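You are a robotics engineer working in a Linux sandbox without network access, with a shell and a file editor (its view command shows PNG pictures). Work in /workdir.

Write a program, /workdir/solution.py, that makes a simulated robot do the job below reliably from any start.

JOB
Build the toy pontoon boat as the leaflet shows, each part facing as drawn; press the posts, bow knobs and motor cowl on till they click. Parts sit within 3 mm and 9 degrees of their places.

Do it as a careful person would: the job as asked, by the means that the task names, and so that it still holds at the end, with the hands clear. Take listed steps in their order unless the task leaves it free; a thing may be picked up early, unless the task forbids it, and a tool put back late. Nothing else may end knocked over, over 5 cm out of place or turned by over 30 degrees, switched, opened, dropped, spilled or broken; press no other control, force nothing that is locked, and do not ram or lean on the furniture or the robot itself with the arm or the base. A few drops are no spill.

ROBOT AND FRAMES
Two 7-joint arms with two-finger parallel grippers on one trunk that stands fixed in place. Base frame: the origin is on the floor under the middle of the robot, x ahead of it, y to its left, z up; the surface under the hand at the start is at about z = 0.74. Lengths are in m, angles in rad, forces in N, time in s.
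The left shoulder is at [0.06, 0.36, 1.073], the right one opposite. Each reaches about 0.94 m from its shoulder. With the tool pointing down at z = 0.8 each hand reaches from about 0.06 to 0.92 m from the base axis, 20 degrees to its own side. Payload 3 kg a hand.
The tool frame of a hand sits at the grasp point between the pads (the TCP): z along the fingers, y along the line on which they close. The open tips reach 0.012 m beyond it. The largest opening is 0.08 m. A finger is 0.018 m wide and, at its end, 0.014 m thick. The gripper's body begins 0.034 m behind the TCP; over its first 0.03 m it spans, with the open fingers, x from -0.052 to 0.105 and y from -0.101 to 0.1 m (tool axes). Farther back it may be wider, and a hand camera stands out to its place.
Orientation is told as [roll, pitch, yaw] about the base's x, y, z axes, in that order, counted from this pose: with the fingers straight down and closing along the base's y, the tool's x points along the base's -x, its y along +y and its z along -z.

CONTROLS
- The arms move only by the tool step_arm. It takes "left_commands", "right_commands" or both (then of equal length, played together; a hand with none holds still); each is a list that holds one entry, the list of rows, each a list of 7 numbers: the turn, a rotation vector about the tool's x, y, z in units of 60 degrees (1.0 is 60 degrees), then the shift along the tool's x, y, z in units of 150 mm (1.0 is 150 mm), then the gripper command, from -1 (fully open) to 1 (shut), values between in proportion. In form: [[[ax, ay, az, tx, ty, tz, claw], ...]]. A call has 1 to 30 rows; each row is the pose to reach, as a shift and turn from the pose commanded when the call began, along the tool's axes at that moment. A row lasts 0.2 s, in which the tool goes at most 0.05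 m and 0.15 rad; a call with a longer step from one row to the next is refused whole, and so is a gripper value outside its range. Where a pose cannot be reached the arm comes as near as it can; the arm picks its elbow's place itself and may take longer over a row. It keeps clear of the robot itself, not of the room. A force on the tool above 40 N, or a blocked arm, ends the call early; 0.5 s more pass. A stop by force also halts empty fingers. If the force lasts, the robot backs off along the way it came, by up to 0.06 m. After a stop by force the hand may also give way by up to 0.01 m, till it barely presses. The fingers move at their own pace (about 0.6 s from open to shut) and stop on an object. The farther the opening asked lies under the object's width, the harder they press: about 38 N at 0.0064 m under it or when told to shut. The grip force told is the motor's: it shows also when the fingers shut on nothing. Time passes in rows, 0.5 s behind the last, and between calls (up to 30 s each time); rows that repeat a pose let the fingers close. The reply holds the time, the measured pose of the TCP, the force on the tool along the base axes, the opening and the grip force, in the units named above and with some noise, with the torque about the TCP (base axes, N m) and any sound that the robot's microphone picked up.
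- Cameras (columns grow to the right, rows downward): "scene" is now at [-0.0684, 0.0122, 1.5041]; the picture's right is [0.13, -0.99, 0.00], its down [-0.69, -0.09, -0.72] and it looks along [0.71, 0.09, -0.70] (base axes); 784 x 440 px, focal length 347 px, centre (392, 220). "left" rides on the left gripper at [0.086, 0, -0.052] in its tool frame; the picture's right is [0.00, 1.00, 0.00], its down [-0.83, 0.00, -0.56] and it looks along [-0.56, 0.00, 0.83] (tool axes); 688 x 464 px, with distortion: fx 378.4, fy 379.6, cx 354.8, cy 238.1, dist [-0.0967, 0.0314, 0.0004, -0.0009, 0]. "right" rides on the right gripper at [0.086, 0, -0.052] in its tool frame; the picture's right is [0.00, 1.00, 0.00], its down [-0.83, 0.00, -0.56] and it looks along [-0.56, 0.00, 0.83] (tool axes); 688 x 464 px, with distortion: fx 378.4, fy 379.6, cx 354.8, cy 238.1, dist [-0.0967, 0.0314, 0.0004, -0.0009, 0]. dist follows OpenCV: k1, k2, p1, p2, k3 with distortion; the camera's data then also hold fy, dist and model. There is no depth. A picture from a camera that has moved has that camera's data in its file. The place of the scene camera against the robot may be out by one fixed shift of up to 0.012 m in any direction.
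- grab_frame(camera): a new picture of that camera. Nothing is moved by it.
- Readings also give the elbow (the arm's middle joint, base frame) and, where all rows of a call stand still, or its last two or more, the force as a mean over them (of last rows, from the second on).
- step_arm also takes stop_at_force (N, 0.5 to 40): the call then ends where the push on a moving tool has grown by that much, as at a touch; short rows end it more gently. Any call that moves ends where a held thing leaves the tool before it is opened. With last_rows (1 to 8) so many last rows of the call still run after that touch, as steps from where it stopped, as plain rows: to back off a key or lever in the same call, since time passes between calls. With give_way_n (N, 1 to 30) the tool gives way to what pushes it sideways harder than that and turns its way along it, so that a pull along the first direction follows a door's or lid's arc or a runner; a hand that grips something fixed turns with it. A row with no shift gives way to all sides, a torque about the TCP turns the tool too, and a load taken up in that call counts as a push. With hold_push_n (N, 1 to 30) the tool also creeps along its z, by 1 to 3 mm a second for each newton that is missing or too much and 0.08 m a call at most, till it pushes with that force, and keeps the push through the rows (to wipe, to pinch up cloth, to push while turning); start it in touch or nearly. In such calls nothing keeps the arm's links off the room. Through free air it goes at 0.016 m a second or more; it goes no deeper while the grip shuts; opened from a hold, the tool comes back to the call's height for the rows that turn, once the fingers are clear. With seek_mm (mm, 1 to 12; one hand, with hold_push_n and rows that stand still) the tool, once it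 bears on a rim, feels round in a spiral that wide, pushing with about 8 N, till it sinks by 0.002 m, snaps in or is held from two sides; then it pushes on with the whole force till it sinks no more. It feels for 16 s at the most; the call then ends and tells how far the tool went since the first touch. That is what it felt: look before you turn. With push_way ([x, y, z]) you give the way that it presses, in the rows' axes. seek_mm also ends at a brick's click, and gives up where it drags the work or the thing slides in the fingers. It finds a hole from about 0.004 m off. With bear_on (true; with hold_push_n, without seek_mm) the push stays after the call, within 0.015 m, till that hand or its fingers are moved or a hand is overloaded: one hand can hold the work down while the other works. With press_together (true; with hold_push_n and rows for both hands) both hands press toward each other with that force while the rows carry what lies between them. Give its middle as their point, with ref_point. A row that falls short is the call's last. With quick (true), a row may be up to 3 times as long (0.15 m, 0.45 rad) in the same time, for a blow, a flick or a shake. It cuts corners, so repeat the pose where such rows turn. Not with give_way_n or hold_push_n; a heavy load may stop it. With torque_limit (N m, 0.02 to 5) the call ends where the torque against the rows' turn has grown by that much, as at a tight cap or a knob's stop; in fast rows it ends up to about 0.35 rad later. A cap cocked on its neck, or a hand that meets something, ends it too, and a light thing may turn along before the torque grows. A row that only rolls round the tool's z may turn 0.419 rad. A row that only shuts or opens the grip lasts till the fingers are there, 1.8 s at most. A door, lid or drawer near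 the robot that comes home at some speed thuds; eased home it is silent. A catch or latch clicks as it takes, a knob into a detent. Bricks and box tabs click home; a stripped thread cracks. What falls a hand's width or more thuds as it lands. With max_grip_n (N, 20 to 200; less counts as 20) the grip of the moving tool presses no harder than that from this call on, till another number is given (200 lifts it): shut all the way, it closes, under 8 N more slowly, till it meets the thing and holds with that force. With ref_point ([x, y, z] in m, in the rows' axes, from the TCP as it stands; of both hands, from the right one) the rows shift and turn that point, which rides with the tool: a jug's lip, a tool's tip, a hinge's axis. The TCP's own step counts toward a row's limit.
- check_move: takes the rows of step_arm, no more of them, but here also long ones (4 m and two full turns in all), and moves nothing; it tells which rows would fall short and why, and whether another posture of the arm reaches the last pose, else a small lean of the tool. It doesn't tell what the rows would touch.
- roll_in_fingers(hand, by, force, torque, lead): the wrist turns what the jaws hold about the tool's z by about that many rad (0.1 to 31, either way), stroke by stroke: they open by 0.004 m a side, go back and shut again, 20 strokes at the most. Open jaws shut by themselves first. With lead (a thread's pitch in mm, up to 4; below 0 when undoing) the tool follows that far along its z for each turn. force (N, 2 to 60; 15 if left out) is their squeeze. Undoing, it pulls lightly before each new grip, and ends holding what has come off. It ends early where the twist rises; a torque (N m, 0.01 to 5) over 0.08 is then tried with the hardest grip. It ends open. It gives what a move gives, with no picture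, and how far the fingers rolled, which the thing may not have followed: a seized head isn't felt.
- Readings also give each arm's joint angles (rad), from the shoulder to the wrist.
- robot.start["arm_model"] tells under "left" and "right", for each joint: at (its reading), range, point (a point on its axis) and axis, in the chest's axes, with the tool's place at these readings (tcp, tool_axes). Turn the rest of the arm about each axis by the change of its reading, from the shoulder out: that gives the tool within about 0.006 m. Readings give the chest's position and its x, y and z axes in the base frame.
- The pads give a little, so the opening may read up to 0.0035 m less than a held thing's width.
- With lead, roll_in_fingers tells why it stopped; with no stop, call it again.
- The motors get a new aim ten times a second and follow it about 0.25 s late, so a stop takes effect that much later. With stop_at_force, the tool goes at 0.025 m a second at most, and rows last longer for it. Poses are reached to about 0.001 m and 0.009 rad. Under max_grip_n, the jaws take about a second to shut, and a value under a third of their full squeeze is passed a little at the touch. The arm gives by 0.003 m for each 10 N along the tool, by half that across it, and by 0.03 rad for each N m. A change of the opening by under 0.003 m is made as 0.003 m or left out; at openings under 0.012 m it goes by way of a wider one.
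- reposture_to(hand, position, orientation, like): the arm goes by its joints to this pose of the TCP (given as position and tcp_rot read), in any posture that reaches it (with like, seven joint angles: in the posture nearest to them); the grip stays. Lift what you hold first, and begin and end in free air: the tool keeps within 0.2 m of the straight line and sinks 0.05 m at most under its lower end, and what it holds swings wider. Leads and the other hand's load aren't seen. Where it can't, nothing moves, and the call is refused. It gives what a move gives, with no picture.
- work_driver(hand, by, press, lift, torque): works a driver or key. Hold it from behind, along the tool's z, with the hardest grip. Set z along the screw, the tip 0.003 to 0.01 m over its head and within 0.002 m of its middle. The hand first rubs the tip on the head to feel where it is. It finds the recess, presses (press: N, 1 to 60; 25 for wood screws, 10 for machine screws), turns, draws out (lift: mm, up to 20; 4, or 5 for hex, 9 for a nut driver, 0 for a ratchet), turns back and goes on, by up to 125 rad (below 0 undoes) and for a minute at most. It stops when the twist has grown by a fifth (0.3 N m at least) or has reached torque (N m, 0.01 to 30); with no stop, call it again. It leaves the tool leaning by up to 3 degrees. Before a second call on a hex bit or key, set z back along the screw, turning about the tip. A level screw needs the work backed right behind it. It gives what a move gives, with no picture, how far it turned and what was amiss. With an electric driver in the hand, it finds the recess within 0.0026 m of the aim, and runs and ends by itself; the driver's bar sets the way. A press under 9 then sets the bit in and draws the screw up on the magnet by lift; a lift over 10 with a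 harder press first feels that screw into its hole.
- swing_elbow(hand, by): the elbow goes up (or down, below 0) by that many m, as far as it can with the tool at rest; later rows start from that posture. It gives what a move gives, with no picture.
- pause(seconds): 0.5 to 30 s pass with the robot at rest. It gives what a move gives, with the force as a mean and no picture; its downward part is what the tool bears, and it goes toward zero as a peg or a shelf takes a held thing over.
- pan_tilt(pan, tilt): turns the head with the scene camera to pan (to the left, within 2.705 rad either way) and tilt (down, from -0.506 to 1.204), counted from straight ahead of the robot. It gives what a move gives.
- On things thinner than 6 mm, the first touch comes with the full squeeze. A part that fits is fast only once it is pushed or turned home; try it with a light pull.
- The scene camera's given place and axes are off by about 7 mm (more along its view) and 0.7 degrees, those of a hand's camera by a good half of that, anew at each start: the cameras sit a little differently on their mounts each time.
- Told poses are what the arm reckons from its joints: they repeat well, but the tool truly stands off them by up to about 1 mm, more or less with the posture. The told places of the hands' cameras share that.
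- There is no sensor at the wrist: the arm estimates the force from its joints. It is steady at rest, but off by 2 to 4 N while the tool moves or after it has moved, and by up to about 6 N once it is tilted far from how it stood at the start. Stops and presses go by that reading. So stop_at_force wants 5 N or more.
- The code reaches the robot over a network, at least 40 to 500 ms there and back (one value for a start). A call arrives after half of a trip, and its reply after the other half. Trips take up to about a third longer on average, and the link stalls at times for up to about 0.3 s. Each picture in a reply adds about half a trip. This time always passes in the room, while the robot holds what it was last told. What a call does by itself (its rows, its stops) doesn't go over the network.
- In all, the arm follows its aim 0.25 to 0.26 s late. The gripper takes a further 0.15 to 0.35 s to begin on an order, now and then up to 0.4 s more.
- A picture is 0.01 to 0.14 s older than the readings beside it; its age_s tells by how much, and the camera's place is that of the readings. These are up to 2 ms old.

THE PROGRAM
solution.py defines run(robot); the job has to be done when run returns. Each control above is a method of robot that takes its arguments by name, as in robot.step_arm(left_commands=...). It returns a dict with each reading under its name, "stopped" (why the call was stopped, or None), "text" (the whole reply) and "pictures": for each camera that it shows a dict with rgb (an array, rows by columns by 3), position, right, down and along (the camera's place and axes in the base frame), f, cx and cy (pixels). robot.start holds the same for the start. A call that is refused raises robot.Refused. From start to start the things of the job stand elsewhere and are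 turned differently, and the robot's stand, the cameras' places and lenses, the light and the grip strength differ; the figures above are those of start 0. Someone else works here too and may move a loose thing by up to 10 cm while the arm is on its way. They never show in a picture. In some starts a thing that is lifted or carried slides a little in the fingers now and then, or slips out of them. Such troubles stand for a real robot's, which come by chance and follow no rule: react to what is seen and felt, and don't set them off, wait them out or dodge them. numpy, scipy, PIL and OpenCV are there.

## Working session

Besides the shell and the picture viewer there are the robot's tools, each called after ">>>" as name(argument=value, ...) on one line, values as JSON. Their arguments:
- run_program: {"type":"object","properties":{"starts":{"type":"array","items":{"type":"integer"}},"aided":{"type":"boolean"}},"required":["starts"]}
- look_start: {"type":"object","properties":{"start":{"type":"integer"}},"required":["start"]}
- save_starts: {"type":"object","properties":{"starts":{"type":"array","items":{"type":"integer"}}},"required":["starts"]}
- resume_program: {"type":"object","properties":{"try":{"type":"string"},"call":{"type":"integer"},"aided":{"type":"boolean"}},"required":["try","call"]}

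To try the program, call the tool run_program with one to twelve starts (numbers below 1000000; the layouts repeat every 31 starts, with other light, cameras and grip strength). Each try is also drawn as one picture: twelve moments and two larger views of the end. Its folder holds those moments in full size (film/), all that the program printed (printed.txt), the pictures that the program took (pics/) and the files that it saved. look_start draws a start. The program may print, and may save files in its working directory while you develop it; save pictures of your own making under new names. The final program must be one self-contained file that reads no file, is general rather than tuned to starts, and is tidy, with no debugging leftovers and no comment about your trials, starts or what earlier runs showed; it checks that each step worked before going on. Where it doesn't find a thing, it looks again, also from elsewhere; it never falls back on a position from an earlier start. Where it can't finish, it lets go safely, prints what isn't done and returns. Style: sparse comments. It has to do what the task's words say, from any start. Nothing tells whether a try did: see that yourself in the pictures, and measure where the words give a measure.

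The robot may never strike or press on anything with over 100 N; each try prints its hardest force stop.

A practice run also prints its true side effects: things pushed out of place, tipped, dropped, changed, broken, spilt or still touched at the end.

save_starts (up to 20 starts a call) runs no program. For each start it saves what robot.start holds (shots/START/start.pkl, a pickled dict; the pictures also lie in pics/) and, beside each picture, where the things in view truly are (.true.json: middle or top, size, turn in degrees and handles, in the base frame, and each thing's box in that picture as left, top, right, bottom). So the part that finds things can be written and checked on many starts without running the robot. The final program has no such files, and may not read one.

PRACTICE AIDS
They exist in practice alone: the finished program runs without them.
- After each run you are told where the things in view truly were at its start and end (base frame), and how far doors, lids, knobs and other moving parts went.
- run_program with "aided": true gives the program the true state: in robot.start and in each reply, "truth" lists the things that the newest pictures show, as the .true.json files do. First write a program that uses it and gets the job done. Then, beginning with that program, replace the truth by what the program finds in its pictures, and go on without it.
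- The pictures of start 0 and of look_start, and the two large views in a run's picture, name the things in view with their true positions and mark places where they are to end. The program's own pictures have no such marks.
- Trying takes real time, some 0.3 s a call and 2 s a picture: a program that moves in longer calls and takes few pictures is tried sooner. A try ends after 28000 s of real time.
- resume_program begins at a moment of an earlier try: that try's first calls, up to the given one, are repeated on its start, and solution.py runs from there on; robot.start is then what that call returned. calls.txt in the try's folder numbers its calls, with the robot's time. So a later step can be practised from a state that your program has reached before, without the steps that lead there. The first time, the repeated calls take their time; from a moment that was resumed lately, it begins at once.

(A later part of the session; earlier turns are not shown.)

```bash
cd /workdir && ls && wc -l src/*.py && cat build.sh && cat src/50_world.py
```

```text
__pycache__
build.sh
dev
pics
runs
shots
solution.py
src
start0
tmp
  127 src/10_geom.py
  187 src/20_models.py
  429 src/30_vision.py
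  160 src/40_arm.py
  168 src/50_world.py
  188 src/55_plan.py
  500 src/60_job.py
 1759 total
#!/bin/bash
# build.sh [extra files]  -> solution.py
cd /workdir; cat src/*.py "$@" > solution.py; python3 -m py_compile solution.py


# ---------------------------------------------------------------- what stands where

CELL = 0.005
CELLS = np.stack(np.meshgrid(np.arange(0.4, 1.15, CELL), np.arange(-0.65, 1.0, CELL), LEVEL, indexing="ij"), -1)[:, :, 0]


def gap(boxes, frame, points, most=0.02):
    """The least distance from the points to boxes that ride on `frame`, up to `most`."""
    points = apply(inverse(frame), points)
    points = points[((points > boxes.min((0, 1)) - most) & (points < boxes.max((0, 1)) + most)).all(1)]
    for low, high in boxes:
        near = points[(points[:, 2] > low[2] - most) & (points[:, 2] < high[2] + most)]
        if len(near):
            most = min(most, np.sqrt((np.maximum(np.maximum(low - near, near - high), 0) ** 2).sum(1).min()))
    return most


def height(boxes, frame):
    """How far boxes that ride on `frame` are above the table."""
    return frame[2, 3] + (boxes * frame[2, :3]).min(1).sum(1).min() - LEVEL


def cloud(things, near=None):
    points = np.vstack([np.zeros((0, 3))] + [
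        apply(thing.pose, np.vstack([thing.kind.skin[0], thing.kind.corners[::2]])) for thing in things])
    return points if near is None else points[np.linalg.norm(points[:, :2] - near[:2], axis=1) < 0.25]


class World:
    def __init__(self):
        self.leaflet = Thing(LEAFLET)
        self.boat = Stack("hull", [(HULL, np.eye(4))])
        self.rack = Stack("post rack", [(RACK, np.eye(4))] + [(POST, seat) for seat in RACK_SEATS], None, np.pi)
        self.things = [self.leaflet, self.boat, self.rack] + [Thing(kind) for kind in (
            CANOPY, RED_PLANK, GREEN_PLANK, MIDDLE_PLANK, BENCH, BENCH, BENCH, TABLE, CHAIR, COOLER, CONSOLE,
            OUTBOARD, COWL, RED_KNOB, GREEN_KNOB)]
        self.bare = np.zeros(CELLS.shape[:2], bool)

    @property
    def table(self):
        """Which cells are on the table."""
        _, labels, stats, _ = cv2.connectedComponentsWithStats(
            cv2.morphologyEx(self.bare.astype(np.uint8), cv2.MORPH_OPEN, np.ones((3, 3))))
        top = np.argwhere(labels == 1 + stats[1:, cv2.CC_STAT_AREA].argmax())
        return cv2.fillConvexPoly(np.zeros(labels.shape, np.uint8), cv2.convexHull(top[:, ::-1].astype(np.int32)), 1) > 0

    def known(self, *but):
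        return [thing for thing in self.things if thing.pose is not None and thing not in but]

    def pieces(self, *but):
        """The known things, with the stacks taken apart."""
        return [piece for thing in self.known(*but) for piece in (thing.members() if isinstance(thing, Stack) else [thing])]

    def single_out(self, piece):
        """Treats a piece of a stack as a thing of its own from now on."""
        if piece not in self.things:
            stack, seat = piece.stand
            stack.arrange([other for other in stack.pieces if other[1] is not seat])
            self.things.append(piece)
        return piece

    def confirm(self, view, thing):
        """Refines a thing's pose, if the view shows it about where it was."""
        scene, before = self.known(thing), thing.pose
        fit([view], thing, scene, view.camera.freedom)
        verdict = Verdict(view, thing, scene)
        if not verdict.good:
            thing.pose = before
        return verdict.good

    def seek(self, view, thing, within=None, shown=0.5, edges=0, toppled=False):
        """Searches a view for a thing, around where it was or all over. `shown` and `edges` are the least asked."""
        scene, (near, within) = self.known(thing), (thing.middle, within) if within else ((0.78, 0.15), 0.7)
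        maps, rests = view.unexplained(scene), [rest for rest, _ in thing.kind.rests] if toppled else [np.eye(4)]
        places = [place for rest in rests for place in guesses(view, maps, thing.kind, shifted(rest, LEVEL * Z), near, within)]
        if not places:
            return False
        best = best_of([view], thing.kind, places, scene)
        verdict = Verdict(view, best, scene)
        found = verdict.sure and verdict.shown > shown and verdict.edges > edges
        if found:
            thing.pose, thing.stand, thing.lost = best.pose, None, False
        return found

    def rummage(self, views, thing):
        """Searches close views from several sides for a thing that may lie anyhow, also on the boat."""
        scene, cells, parts = self.known(thing), CELLS[self.table], self.known(thing, self.leaflet)
        top = Thing(Kind("top", [Solid(1000 * np.vstack([cells, cells[:1] - 0.01 * Z]), "table")]), np.eye(4))
        maps = [view.surprises(top, parts, set(scene) - set(parts)) for view in views]
        distances = np.linalg.norm(cells - thing.middle, axis=1)
        places = free_guesses(views, maps, thing, cells[distances < distances.min() + 0.16])
        places += [place for view, layers in zip(views, maps) for rest, _ in thing.kind.rests
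                   for place in guesses(view, layers, thing.kind, shifted(rest, LEVEL * Z), thing.middle, 0.16)[:1]]
        places += [turned(thing.pose, apply(pose(turn=yaw * DEG * Z), 0.22 * X)) for yaw in range(0, 360, 45) if thing.stand]
        best = best_of(views, thing.kind, places, scene, FREELY)
        best.pose, resting = thing.kind.unspun(best.pose), thing.kind.resting(best.pose)
        if close(best.pose @ pose(thing.kind.middle), resting @ pose(thing.kind.middle), 0.0025, 0.17):
            best.pose = resting
            fit(views, best, scene)
        verdicts = [verdict for verdict in (Verdict(view, best, scene) for view in views) if verdict.enough]
        twins = [other for other in self.pieces(thing)
                 if other.kind is thing.kind and np.linalg.norm(other.middle - best.middle) < 0.008]
        found = not twins and sum(verdict.fits for verdict in verdicts) >= max(2, len(verdicts) - 1)
        if found:
            thing.pose, thing.stand, thing.lost = best.pose, None, False
        return found

    def sight(self, view, thing):
        """Locates a thing closely, and brings its neighbours up to date."""
        self.update(view, thing)
        if thing.stand:
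            stack, seat = thing.stand
            thing.pose = stack.pose @ seat
        best = best_of([view], thing.kind, [thing.pose], self.known(thing), margin=7)
        verdict = Verdict(view, best, self.known(thing))
        thing.lost = not verdict.fits
        if verdict.fits:
            thing.pose = best.pose
        if thing.lost or verdict.edges < 0.85:
            self.seek(view, thing, 0.13, edges=verdict.fits * verdict.edges + 0.08)

    def take_in(self, view):
        """Finds what a survey view shows, and learns the camera's mount from it."""
        if self.leaflet.pose is None:
            self.leaflet.pose = search_leaflet(view)
        seen = []
        for thing in self.things[1:]:
            shown = 0 if thing.pose is None else Verdict(view, thing, self.known(thing)).shown
            found = shown > 0.3 and (self.confirm(view, thing) or self.seek(view, thing, 0.02))
            thing.lost = not found and (thing.lost or shown > 0.7)
            if thing.pose is None or thing.lost:
                found = self.seek(view, thing, shown=0.7)
            if found:
                seen.append(thing)
        traces = [Trace(view, thing, self.known(thing), 0.001) for thing in seen]
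        for trace in traces:
            trace.weight = trace.trust(1)
        view.camera.calibrate(traces)
        self.bare |= view.read(view.unexplained([]), 0, CELLS) > 0.7

    def update(self, view, *but):
        """Follows the things around the hand that have been moved."""
        for thing in self.known(self.leaflet, *but):
            if np.linalg.norm((thing.middle - view.tool[:3, 3])[:2]) < 0.16 + thing.kind.radius:
                verdict = Verdict(view, thing, self.known(thing))
                if not (verdict.good or verdict.enough and self.confirm(view, thing) or self.seek(view, thing, 0.12)):
                    thing.lost |= verdict.enough and verdict.colour < 0.4 and not verdict.fits

    def spots(self, kind, yaws, others):
        """Places (x, y, yaw) on the table for a thing of this kind, and the room that is left around it there."""
        table = self.table.astype(np.uint8)
        free = np.ones_like(table)
        points = cloud(others)
        cells = np.clip(((points[points[:, 2] < LEVEL + 0.15] - CELLS[0, 0]) / CELL).round().astype(int)[:, :2],
                        0, np.array(free.shape) - 1)
        free[tuple(cells.T)] = 0
        room = np.minimum(cv2.distanceTransform(cv2.erode(free, np.ones((2, 2))), cv2.DIST_L2, 5),
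                          cv2.distanceTransform(table, cv2.DIST_L2, 5) * (1 if kind.radius < 0.05 else 2)) * CELL
        found = []
        for yaw in yaws:
            outline = (apply(pose(turn=yaw * Z), kind.corners)[:, 1::-1] / CELL).round().astype(np.int32)
            half = np.abs(outline).max()
            foot = cv2.fillConvexPoly(np.zeros((2 * half + 1,) * 2, np.uint8), cv2.convexHull(outline + half), 1)
            left = cv2.erode(room, foot, borderValue=0)
            found.append(np.column_stack([CELLS[left > 0][:, :2], np.full((left > 0).sum(), yaw), left[left > 0]]))
        return np.vstack(found)
```

```bash
cd /workdir && cat src/60_job.py
```

```text
def reach_left(arm, spots, points=np.zeros((1, 3))):
    """How far an upright hand could reach beyond the farthest of a thing's points, with the thing at each spot."""
    turns = Rotation.from_rotvec(spots[:, 2:3] * Z).as_matrix()[:, :2]
    places = spots[:, None, :2] + np.einsum("nij,kj->nki", turns, points)
    return 0.8 - np.linalg.norm(places - arm.shoulder[:2], axis=2).max(1)


def choice(spots, costs, step=0.025, count=100):
    """The cheapest spots that differ from each other, as poses with their costs."""
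    order = np.argsort(costs)
    _, firsts = np.unique(np.column_stack([spots[order, :2] // step, spots[order, 2]]), axis=0, return_index=True)
    return [(pose((*spots[i, :2], LEVEL), spots[i, 2] * Z), costs[i]) for i in order[np.sort(firsts)[:count]]]


# ---------------------------------------------------------------- handling things

SURVEY = {  # place of the TCP, yaw and forward lean in degrees
    "left": [((0.62, 0.15, 1.06), 0, 22), ((0.60, 0.52, 1.04), 0, -5), ((0.64, 0.62, 1.02), 80, 0),
             *[((0.68, 0.30, 0.91), yaw, 0) for yaw in (80, -5, -90, -175)]],
    "right": [((0.64, -0.12, 1.04), 0, 22), ((0.60, -0.16, 1.0), 0, -12),
              *[((0.72, -0.17, 0.91), yaw, 0) for yaw in (-70, 15, 100, 185)]]}
HOVER = 0.09
CRUISE = 0.065
SNUG = (0.0003, 0.001, 0.002, 0.005, 0.005, 0.02)
LOOSE = (0.005, 0.001, 0.005, 0.01, 0.2, 0.05)


class Hands:
    def __init__(self, robot):
        self.world = World()
        self.left, self.right = self.arms = Arm(robot, "left"), Arm(robot, "right")
        self.active = None

    def route(self, arm, goal):
        """The lowest way to a pose on which the hand and its load keep clear of all things."""
        points, boxes = cloud(self.world.known(arm.held)), [(np.vstack(hand_boxes(arm.opening)), np.eye(4))]
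        if arm.held:
            boxes.append((arm.held.kind.bounds, inverse(arm.grip.pose)))

        def room(tool):
            return min(min(gap(part, tool @ seat, points), height(part, tool @ seat)) for part, seat in boxes)
        needs, ends = np.minimum((room(arm.pose) - 0.002, 1, room(goal) - 0.002), 0.015), (arm.pose, goal)
        lowest = max(end[2, 3] + CRUISE - height(part, end @ seat) for end in ends for part, seat in boxes)
        for top, back in itertools.product(np.arange(max(lowest, min(arm.pose[2, 3], goal[2, 3])), 1.15, 0.02), (0, 0.08)):
            stops = [arm.pose, *(shifted(end, (-back, 0, max(0, top - end[2, 3]))) for end in ends), goal]
            legs = [arm.way(a, b, step=0.03 if arm.held else 0.04) for a, b in zip(stops, stops[1:])]
            if all(arm.spare(tool) > 0 and room(tool) >= need for leg, need in zip(legs, needs) for tool in leg):
                return [tool for leg in legs for tool in leg + leg[-1:]]
        raise Trouble("there is no free way for the arm")

    def travel(self, arm, goal):
        for _ in range(3):
            if arm.play(self.route(arm, goal)):
                return
        raise Trouble("the arm is held up")

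    def park(self, arm):
        self.travel(arm, tool_pose((0.5, 0.6 * np.sign(arm.shoulder[1]), 1.03)))
        arm.straighten()

    def use(self, arm):
        """Leaves the table to one arm."""
        if arm is not self.active:
            self.active = None
            self.park(self.right if arm is self.left else self.left)
            self.active = arm

    def look_from(self, arm, place, yaw, lean=0):
        """A view from this pose, or from the nearest one on the way to the shoulder that the arm can take."""
        self.use(arm)
        tool = tool_pose(place, yaw * DEG, -lean * DEG * Y)
        while arm.spare(tool) < 0.02:
            tool = shifted(tool, 0.01 * unit((arm.shoulder - tool[:3, 3]) * (1, 1, 0)))
        while arm.strain(tool) == np.inf:
            tool = turned(tool, 0.2 * Z)
        if not arm.held:
            arm.opening = WIDE
        self.travel(arm, tool)
        return arm.view()

    def survey(self):
        for arm in self.arms:
            for lookout in SURVEY[arm.side]:
                self.world.take_in(self.look_from(arm, *lookout))
            arm.camera.calibrated = True

    def look_round(self, thing):
        """Views from three sides of the place where a thing was."""
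        arm = min(self.arms, key=lambda arm: np.linalg.norm(arm.shoulder - thing.middle) - 0.1 * (arm is self.active))
        above, views = (*thing.middle[:2], LEVEL + 0.16 + 0.7 * thing.kind.radius), []
        for yaw in (-110, 10, 130) if arm is self.left else (-130, -10, 110):
            views.append(self.look_from(arm, above, yaw))
            self.world.update(views[-1], thing)
        return views

    def inspect(self, thing):
        return self.world.rummage(self.look_round(thing), thing)

    def hunt(self, thing):
        """Looks for a thing around where it was, then all over the table; False if it is nowhere."""
        if thing.pose is not None and self.inspect(thing):
            return True
        for arm in sorted(self.arms, key=lambda arm: arm is not self.active):
            for lookout in SURVEY[arm.side]:
                view = self.look_from(arm, *lookout)
                for toppled in (False, True):
                    if self.world.seek(view, thing, toppled=toppled) and self.inspect(thing):
                        return True
        thing.lost = False
        return False

    def find(self, *needed):
        """Hunts for the things that have gone from their places."""
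        for thing in self.world.things:
            if (thing.lost or thing.pose is None and thing in needed) and not self.hunt(thing) and thing in needed:
                thing.lost = True
                raise Trouble(f"the {thing.kind.name} is nowhere to be seen")

    def pick(self, thing, plan):
        """Lifts a thing as planned; False if things have turned out otherwise."""
        world, arm, grip, planned = self.world, plan.arm, plan.grip, thing.pose
        self.use(arm)
        arm.opening = plan.opening
        self.travel(arm, shifted(planned @ grip.pose, HOVER * Z))
        views = []
        for above in (0.035, 0):
            views.append(arm.view())
            world.sight(views[-1], thing)
            if any(other.lost for other in world.things) or not close(planned, thing.pose, 0.01, 0.2):
                break
            if not above and close(planned, thing.pose, 0.003, 0.1):
                fit(views, thing, world.known(thing), CLOSELY, (0.0015, 0.001))
            cost, opening = access(arm, thing, thing.pose, grip, cloud(world.known(thing), thing.middle))
            if cost == np.inf:
                break
            arm.opening, planned, tool = opening, thing.pose, thing.pose @ grip.pose
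            arm.settle(shifted(tool, Z * (arm.pose - tool)[2, 3]))
            if not arm.glide(shifted(tool, above * Z), step=0.02 if above else 0.005, stop_at_force=12):
                break
        else:
            if arm.take(thing, grip):
                thing.stand = None
                arm.glide(shifted(arm.pose, 0.015 * Z), step=0.005)
                return True
            arm.set_opening(opening)
        thing.tried.append(grip.pose[:3, 1])
        arm.glide(shifted(arm.pose, Z * max(0, (planned @ grip.pose)[2, 3] + HOVER - arm.pose[2, 3])))
        return False

    def look_held(self, arm):
        """A view in which the held thing's place in the fingers has been measured."""
        view, thing = arm.view(), arm.held
        scene, frame = self.world.known(thing), turned(view.tool, -lean_of(view.tool))

        def attempt(freedom, x, z, pitch):
            shade = Thing(thing.kind, frame @ pose((x, 0, z), pitch * Y) @ inverse(frame) @ thing.pose)
            fit([view], shade, scene, freedom, frame=frame)
            verdict, moved = Verdict(view, shade, scene), inverse(frame) @ shade.pose @ inverse(thing.pose) @ frame
            oddness = np.linalg.norm(moved[:3, 3] * (20, 20, 8)) + 0.6 * np.linalg.norm(turn_of(moved))
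            return verdict.colour + verdict.edges - oddness, verdict, shade.pose
        tried = [attempt(SNUG, 0, z, 0) for z in (0, 0.005)]
        if max(verdict.edges for _, verdict, _ in tried) < 0.8:
            tried += [attempt(LOOSE, *start) for start in itertools.product(both(0.006) + (0,), (0, 0.007), both(0.25) + (0,))]
        _, verdict, place = max(tried, key=lambda entry: entry[0])
        if verdict.fits:
            thing.pose, arm.grip = place, arm.grip._replace(pose=inverse(place) @ view.tool)
        elif Verdict(view, thing, scene).colour < 0.5:
            raise Trouble(f"the {thing.kind.name} has shifted in the fingers")
        view.hand = Stack("hand", [(view.hand.kind, np.eye(4)), (thing.kind, inverse(arm.grip.pose))], view.tool)
        return view

    def release(self, arm, by=0.008):
        arm.held = None
        arm.set_opening(float(arm.read("width")) + by)
        away = Z if arm.pose[2, 2] < -0.5 else -arm.pose[:3, 2]
        arm.glide(shifted(arm.pose, 0.01 * away), step=0.005)
        arm.glide(shifted(arm.pose, 0.06 * away))

    def set_down(self, arm, goal):
        world, thing = self.world, arm.held
        self.travel(arm, shifted(goal @ arm.grip.pose, CRUISE * Z))
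        world.update(self.look_held(arm), thing)
        points, tool = cloud(world.known(thing), goal[:3, 3]), goal @ arm.grip.pose
        if gap(thing.kind.bounds, goal, points) < 0.002 or \
                access(arm, thing, goal, arm.grip, points)[0] == np.inf:
            raise Trouble(f"there is no room for the {thing.kind.name}")
        arm.glide(shifted(tool, CRUISE * Z))
        arm.glide(shifted(tool, -0.001 * Z), step=0.005, stop_at_force=8)
        self.release(arm, 0.008 if goal[2, 2] > 0.999 else 0.014)
        thing.pose, thing.lost = thing.kind.resting(goal), goal[2, 2] < 0.999

    def open_spots(self, thing, arm, stances, away_from=()):
        """Goals for a thing within easy reach of an arm, with room around them and not far from where it is."""
        spots = self.world.spots(thing.kind, np.arange(0, 360, 30) * DEG, [*self.world.known(thing), *away_from])
        costs = 6 - 3 * np.minimum(np.minimum(spots[:, 3], 0.09) / 0.05, reach_left(arm, spots) / 0.03)
        costs += 3 * np.linalg.norm(spots[:, :2] - thing.middle[:2], axis=1) + 1.5 * (reach_left(self.left, spots) < 0.02)
        for other in away_from:
            costs += 50 * np.maximum(0, 0.2 - np.linalg.norm(spots[:, :2] - other.middle[:2], axis=1))
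        spots = choice(spots, costs, count=300)
        goals = [(spot @ stance, cost + extra) for stance, extra in stances(thing) for spot, cost in spots]
        return sorted(goals, key=lambda goal: goal[1])

    def move(self, thing, goals, holds=proper_holds, **options):
        """Sets a thing down on one of the goals that `goals` gives for an arm; False if there is no way to."""
        for _ in range(5):
            self.find(thing)
            others = self.world.known(thing)
            plans = [plan_move(ways, thing, goals(arm), others, **options) for arm in self.arms
                     if (ways := ways_to_take([arm], thing, thing.pose, others, holds=holds))]
            plan = min([NO_PLAN, *plans], key=lambda plan: plan.cost)
            if plan is NO_PLAN:
                return False
            if self.pick(thing, plan):
                self.set_down(plan.arm, plan.goal)
                return True
        raise Trouble(f"the {thing.kind.name} can't be picked up")

    def lay_open(self, thing):
        """Moves a fallen thing as it lies to where it can be righted; False if there is no way to."""
        useful, others = righting_grips(thing), self.world.known(thing)

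        def onward(goal):
            points = cloud(others, goal[:3, 3])
            return next((0 for grip in useful for arm in self.arms if access(arm, thing, goal, grip, points)[0] < 2), np.inf)
        return self.move(thing, lambda arm: self.open_spots(thing, arm, lying), any_holds, onward=onward)

    def obstacle(self, thing, waiting):
        """The loose thing to clear away so that this one can be taken, and the room that the hand then needs."""
        world, options = self.world, []
        pieces = world.pieces(thing)
        loose = [other for other in pieces if np.linalg.norm(other.middle - thing.middle) < 0.4 and (
            other.kind in FURNITURE or other.stand[0] is world.rack and other.kind is POST
            if other.stand else other is not world.leaflet) and other not in waiting]
        fixed, clouds = [other for other in pieces if other not in loose], [cloud([other]) for other in loose]
        for way in ways_to_take(self.arms, thing, thing.pose, fixed, holds=any_holds)[:100]:
            blockers = [other for other, points in zip(loose, clouds)
                        if access(way.arm, thing, thing.pose, way.grip, points)[0] == np.inf]
            options += [(way.cost + 2 * len(blockers) + other.middle[0], other, way) for other in blockers]
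        if not options:
            raise Trouble(f"there is no way to move the {thing.kind.name}")

        @cache
        def stuck(other):
            return not ways_to_take(self.arms, other, other.pose, [thing, *fixed, *(set(loose) - {other})])
        _, blocker, way = min(options, key=lambda option: option[0] + 3 * stuck(option[1]))
        hand = Kind("hand", [box(*(1000 * bounds.T), "black") for bounds in np.vstack(hand_boxes(way.opening))])
        return world.single_out(blocker), Thing(hand, thing.pose @ way.grip.pose)

    def set_aside(self, thing, away_from=()):
        """Stands a thing on an open spot, or does something that leads there."""
        holds = any_holds if thing.upright else square_holds
        if not (self.move(thing, lambda arm: self.open_spots(thing, arm, rising, away_from), holds)
                or not thing.upright and self.lay_open(thing)):
            blocker, room = self.obstacle(thing, away_from)
            self.set_aside(blocker, (*away_from, thing, room))

    def let_go(self):
        """Lowers whatever is held onto an open spot, also if its place in the fingers is in doubt."""
        for arm in self.arms:
            thing = arm.held
            if thing:
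                way = Plan(0, arm, arm.grip, None, None)
                for stances in (rising, lying):
                    plan = plan_move([way], thing, self.open_spots(thing, arm, stances), self.world.known(thing))
                    if plan is not NO_PLAN:
                        self.travel(arm, shifted(plan.goal @ arm.grip.pose, CRUISE * Z))
                        break
                fingers, _ = hand_boxes(arm.grip.width)
                arm.push_down(height(fingers, arm.pose) - 0.001, 7, 0.002)
                self.release(arm, 0.014)
                thing.lost = True


# ---------------------------------------------------------------- the job

ON_PINS = (0.0005, 0.0005, 0.01, 0.02, 0.02, 0.1)
HOPS = np.array([(0, 0, 0), (1.2, 0, 0), (-1.2, 0, 0), (0, 1.1, 0), (0, -1.1, 0),
                 (1.1, 1, 0), (-1.1, -1, 0), (1.1, -1, 0), (-1.1, 1, 0), (2.4, 0, 0), (-2.4, 0, 0)]) / 1000


class Job(Hands):
    @property
    def todo(self):
        return [step for step in STEPS if all(seat is not step.seat for _, seat in self.world.boat.pieces)]

    def yards(self, *ignored):
        """Goals for the hull at which the left arm reaches every seat."""
        world = self.world
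        spots = world.spots(HULL, np.arange(0, 360, 5) * DEG, world.known(world.boat, *ignored))
        reach = reach_left(self.left, spots, np.array([step.seat[:3, 3] for step in STEPS]))
        return choice(spots, 4 - 3 * np.minimum(spots[:, 3] / 0.04, reach / 0.025) - 5 * np.minimum(reach, 0.06), 0.01)

    def make_yard(self):
        """Brings the hull within the left arm's reach, after clearing a place for it."""
        world = self.world
        self.find(*world.things)
        loose = world.known(world.leaflet, world.rack, world.boat)
        for movable in ([], [thing for thing in loose if thing.kind is CANOPY], loose):
            yards = self.yards(*movable)
            if yards and yards[0][1] < 2.7:
                break
        yard = Thing(HULL, yards[0][0])
        for thing in movable:
            for _ in range(5):
                if gap(HULL.bounds, yard.pose, cloud([thing]), 0.03) < 0.025:
                    self.set_aside(thing, [yard])
        if not self.move(world.boat, lambda arm: self.yards()):
            raise Trouble("there is no way to move the hull")

    def seats(self, step):
        """The poses in which a part may be let go of on the boat."""
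        return [(self.world.boat.pose @ shifted(step.seat, step.drop * Z) @ pose(turn=spin * Z), 0)
                for spin in np.arange(0, 6.28, step.kind.period or 30 * DEG)]

    def mounting(self, thing, place, step):
        """The plan to mount a thing that stands at `place`; its cost leaves out what the seat asks in any case."""
        others, seats = self.world.known(thing), self.seats(step)
        for lean in range(0, 50, 10):
            at_seat = ways_to_take([self.left], thing, seats[0][0], others, lean)
            if at_seat:
                plan = plan_move(ways_to_take([self.left], thing, place, others, lean + 10), thing, seats, others)
                return plan._replace(cost=max(0, plan.cost - at_seat[0].cost))
        raise Trouble(f"the seat of the {thing.kind.name} is out of reach")

    def stage(self, thing, step):
        """Puts a thing on a free spot from which it can be mounted, or does something that leads there."""
        def goals(arm):
            spots = self.world.spots(thing.kind, np.arange(0, 360, 30) * DEG, self.world.known(thing))
            reach = np.minimum(reach_left(self.left, spots), reach_left(arm, spots) + 0.05)
            return choice(spots, 6 - 3 * np.minimum(np.minimum(spots[:, 3], 0.09) / 0.05, reach / 0.02))

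        def onward(goal):
            cost = self.mounting(thing, goal, step).cost
            return cost if cost < 2 else np.inf
        if not (thing.upright and self.move(thing, goals, onward=onward)):
            self.set_aside(thing)

    def part_for(self, step):
        world = self.world
        if step.kind is POST and not any(thing.kind is POST for thing in world.things):
            world.single_out(world.rack.members()[-1])
        return min((thing for thing in world.known() if thing.kind is step.kind),
                   key=lambda thing: np.linalg.norm(thing.middle - self.left.shoulder) - thing.lost)

    def in_place(self, step, thing):
        """Whether a part has fallen into its seat and needs no more."""
        seats = [shifted(seat, -step.drop * Z) for seat, _ in self.seats(step)]
        return not step.clicks and any(close(seat, thing.pose, 0.003, 0.3) for seat in seats) and self.seated(step, thing, 0)

    def fetch(self, step, thing):
        """Picks up a part with the left hand and gives the plan to mount it, or None if it is in place."""
        for _ in range(12):
            self.find(thing, self.world.boat)
            if self.in_place(step, thing):
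                return None
            plan = self.mounting(thing, thing.pose, step) if thing.upright else NO_PLAN
            if plan.cost > 2.5:
                self.stage(thing, step)
            elif self.pick(thing, plan):
                return plan
        raise Trouble(f"the {step.kind.name} can't be picked up")

    def seat_in(self, views, step):
        """Where the views show the seat of a step, going by the pieces that carry it."""
        world, boat, view = self.world, self.world.boat, views[-1]
        scene = world.known(boat, self.left.held)
        fit(views, boat, scene, CLOSELY)
        verdict, place = Verdict(view, boat, scene), boat.pose
        if verdict.edges < 0.75 and world.seek(view, boat, 0.13, 0.2, verdict.edges + 0.1):
            if not close(place, boat.pose, 0.003, 0.03):
                raise Trouble("the boat has been moved")
        elif verdict.shown > 0.03 and not verdict.matches:
            boat.lost = True
            raise Trouble("the boat is not in sight")
        carrier = Stack("carrier", [piece for piece in boat.pieces if piece[0] is step.carrier], boat.pose)
        scene += [piece for piece in boat.members() if piece.kind is not step.carrier]
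        fit(views, carrier, scene, (0.0003, 0.0003, 0, 0, 0, 0.002), (0.0015, 0.001))
        return carrier.pose @ step.seat

    def line_up(self, step, spin):
        """Brings the held part just above its pins; gives the tool's pose at which it is to be let go of."""
        arm, views = self.left, []
        aim = shifted(self.world.boat.pose @ step.seat @ spin @ arm.grip.pose, step.drop * Z)
        for above in (0.03, 0.004):
            for _ in range(4):
                tool, hover = aim, shifted(aim, (step.entry - step.drop + above) * Z)
                if np.linalg.norm((hover - arm.pose)[:2, 3]) > 0.01:
                    self.travel(arm, hover)
                else:
                    arm.glide(shifted(arm.pose, Z * max(0, (hover - arm.pose)[2, 3])),
                              shifted(hover, Z * max(0, (arm.pose - hover)[2, 3])), hover, step=0.01)
                views.append(self.look_held(arm))
                aim = shifted(self.seat_in(views[-2:], step) @ spin @ arm.grip.pose, step.drop * Z)
                if close(tool, aim, 0.003, 0.06):
                    break
        return aim

    def insert(self, step, spin):
        """Lowers the held part onto its pins, trying a little aside if it comes to stand on them."""
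        arm = self.left
        for hop in HOPS:
            tool = self.line_up(step, spin)
            above = (arm.pose - tool)[2, 3]
            arm.settle(shifted(tool, (tool[:3, :3] @ hop) * (1, 1, 0) + above * Z))
            if arm.push_down(above + 0.004, 10, 0.001) < tool[2, 3] + (0.006 if step.clicks else 0.004):
                return
        raise Trouble(f"the {step.kind.name} doesn't go onto its pins")

    def press(self):
        """Pushes the held part home, with a new grip for each harder try; True once it has clicked."""
        arm = self.left
        for force in (26, 31, 34, 34):
            if not arm.clicked:
                arm.push_down(0.03, force, 0.0015)
            if not arm.clicked:
                arm.set_opening(arm.grip.width + 0.006)
                arm.set_opening(0)
        return arm.clicked

    def seated(self, step, thing, first_yaw=None):
        """Looks whether a part sits in its seat and faces as it should, if need be from other sides too."""
        world, arm = self.world, self.left
        for yaw in (first_yaw, 120, 240):
            view = arm.view() if yaw is None else self.look_from(arm, thing.middle + 0.12 * Z, yaw)
            seat, scene = self.seat_in([view], step), world.known(thing)
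            facing = best_of([view], thing.kind, [seat], scene, margin=7).pose
            thing.pose = seat if close(seat, facing, 1, 1) else facing
            fit([view], thing, scene, ON_PINS)
            verdict = Verdict(view, thing, scene)
            if verdict.fits and close(seat, thing.pose, 0.0025, 0.1):
                return True
        thing.lost = True
        return False

    def fit_on(self, step, plan):
        world, arm, thing = self.world, plan.arm, plan.arm.held
        arm.clicked = False
        thing.tried.append(plan.grip.pose[:3, 1])
        self.insert(step, pose(turn=yaw_of(inverse(world.boat.pose @ step.seat) @ plan.goal) * Z))
        clicked = step.clicks and self.press()
        self.release(arm)
        thing.pose = world.boat.pose @ step.seat
        if not (clicked or self.seated(step, thing)):
            raise Trouble(f"the {step.kind.name} isn't in its seat")
        if step.clicks and not clicked:
            print(f"Not done: the {step.kind.name} is in its seat, but was not heard to click.")

    def mount(self, step):
        thing, boat = self.part_for(step), self.world.boat
        if plan := self.fetch(step, thing):
            self.fit_on(step, plan)
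        self.world.things.remove(thing)
        boat.arrange(boat.pieces + [(step.kind, step.seat)])

    def review(self):
        """Looks the deck over; what has been knocked out of its seat is to be mounted anew."""
        world, boat = self.world, self.world.boat
        views = self.look_round(boat)
        fit(views, boat, world.known(boat), CLOSELY)
        pieces = world.pieces()
        for piece in pieces:
            if piece.kind in FURNITURE and piece.stand:
                scene = [other for other in pieces if other is not piece]
                fit(views, piece, scene, ON_PINS, (0.0015, 0.001))
                verdicts = [Verdict(view, piece, scene) for view in views]
                if sum(verdict.enough for verdict in verdicts) > 1 and not any(verdict.fits for verdict in verdicts):
                    world.single_out(piece).lost = True

    def insist(self, action, *arguments):
        """Does something, starting it afresh a few times if it goes wrong."""
        for tries_left in reversed(range(6)):
            try:
                self.let_go()
                return action(*arguments)
            except Trouble:
                if not tries_left:
                    raise
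                if self.active and not self.active.held:
                    self.active.glide(shifted(self.active.pose, np.clip(0.9 - self.active.pose[2, 3], 0, 0.05) * Z))

    def build(self):
        self.insist(self.survey)
        self.insist(self.make_yard)
        while self.todo[0].kind is not POST:
            self.insist(self.mount, self.todo[0])
        self.insist(self.review)
        while self.todo:
            self.insist(self.mount, self.todo[0])


def run(robot):
    job = Job(robot)
    try:
        job.build()
    except (Trouble, robot.Refused) as trouble:
        print(f"Stopped, as {trouble}. Not mounted: {', '.join(step.kind.name for step in job.todo)}.")
    with contextlib.suppress(Trouble, robot.Refused):
        job.insist(job.park, job.active or job.left)
```

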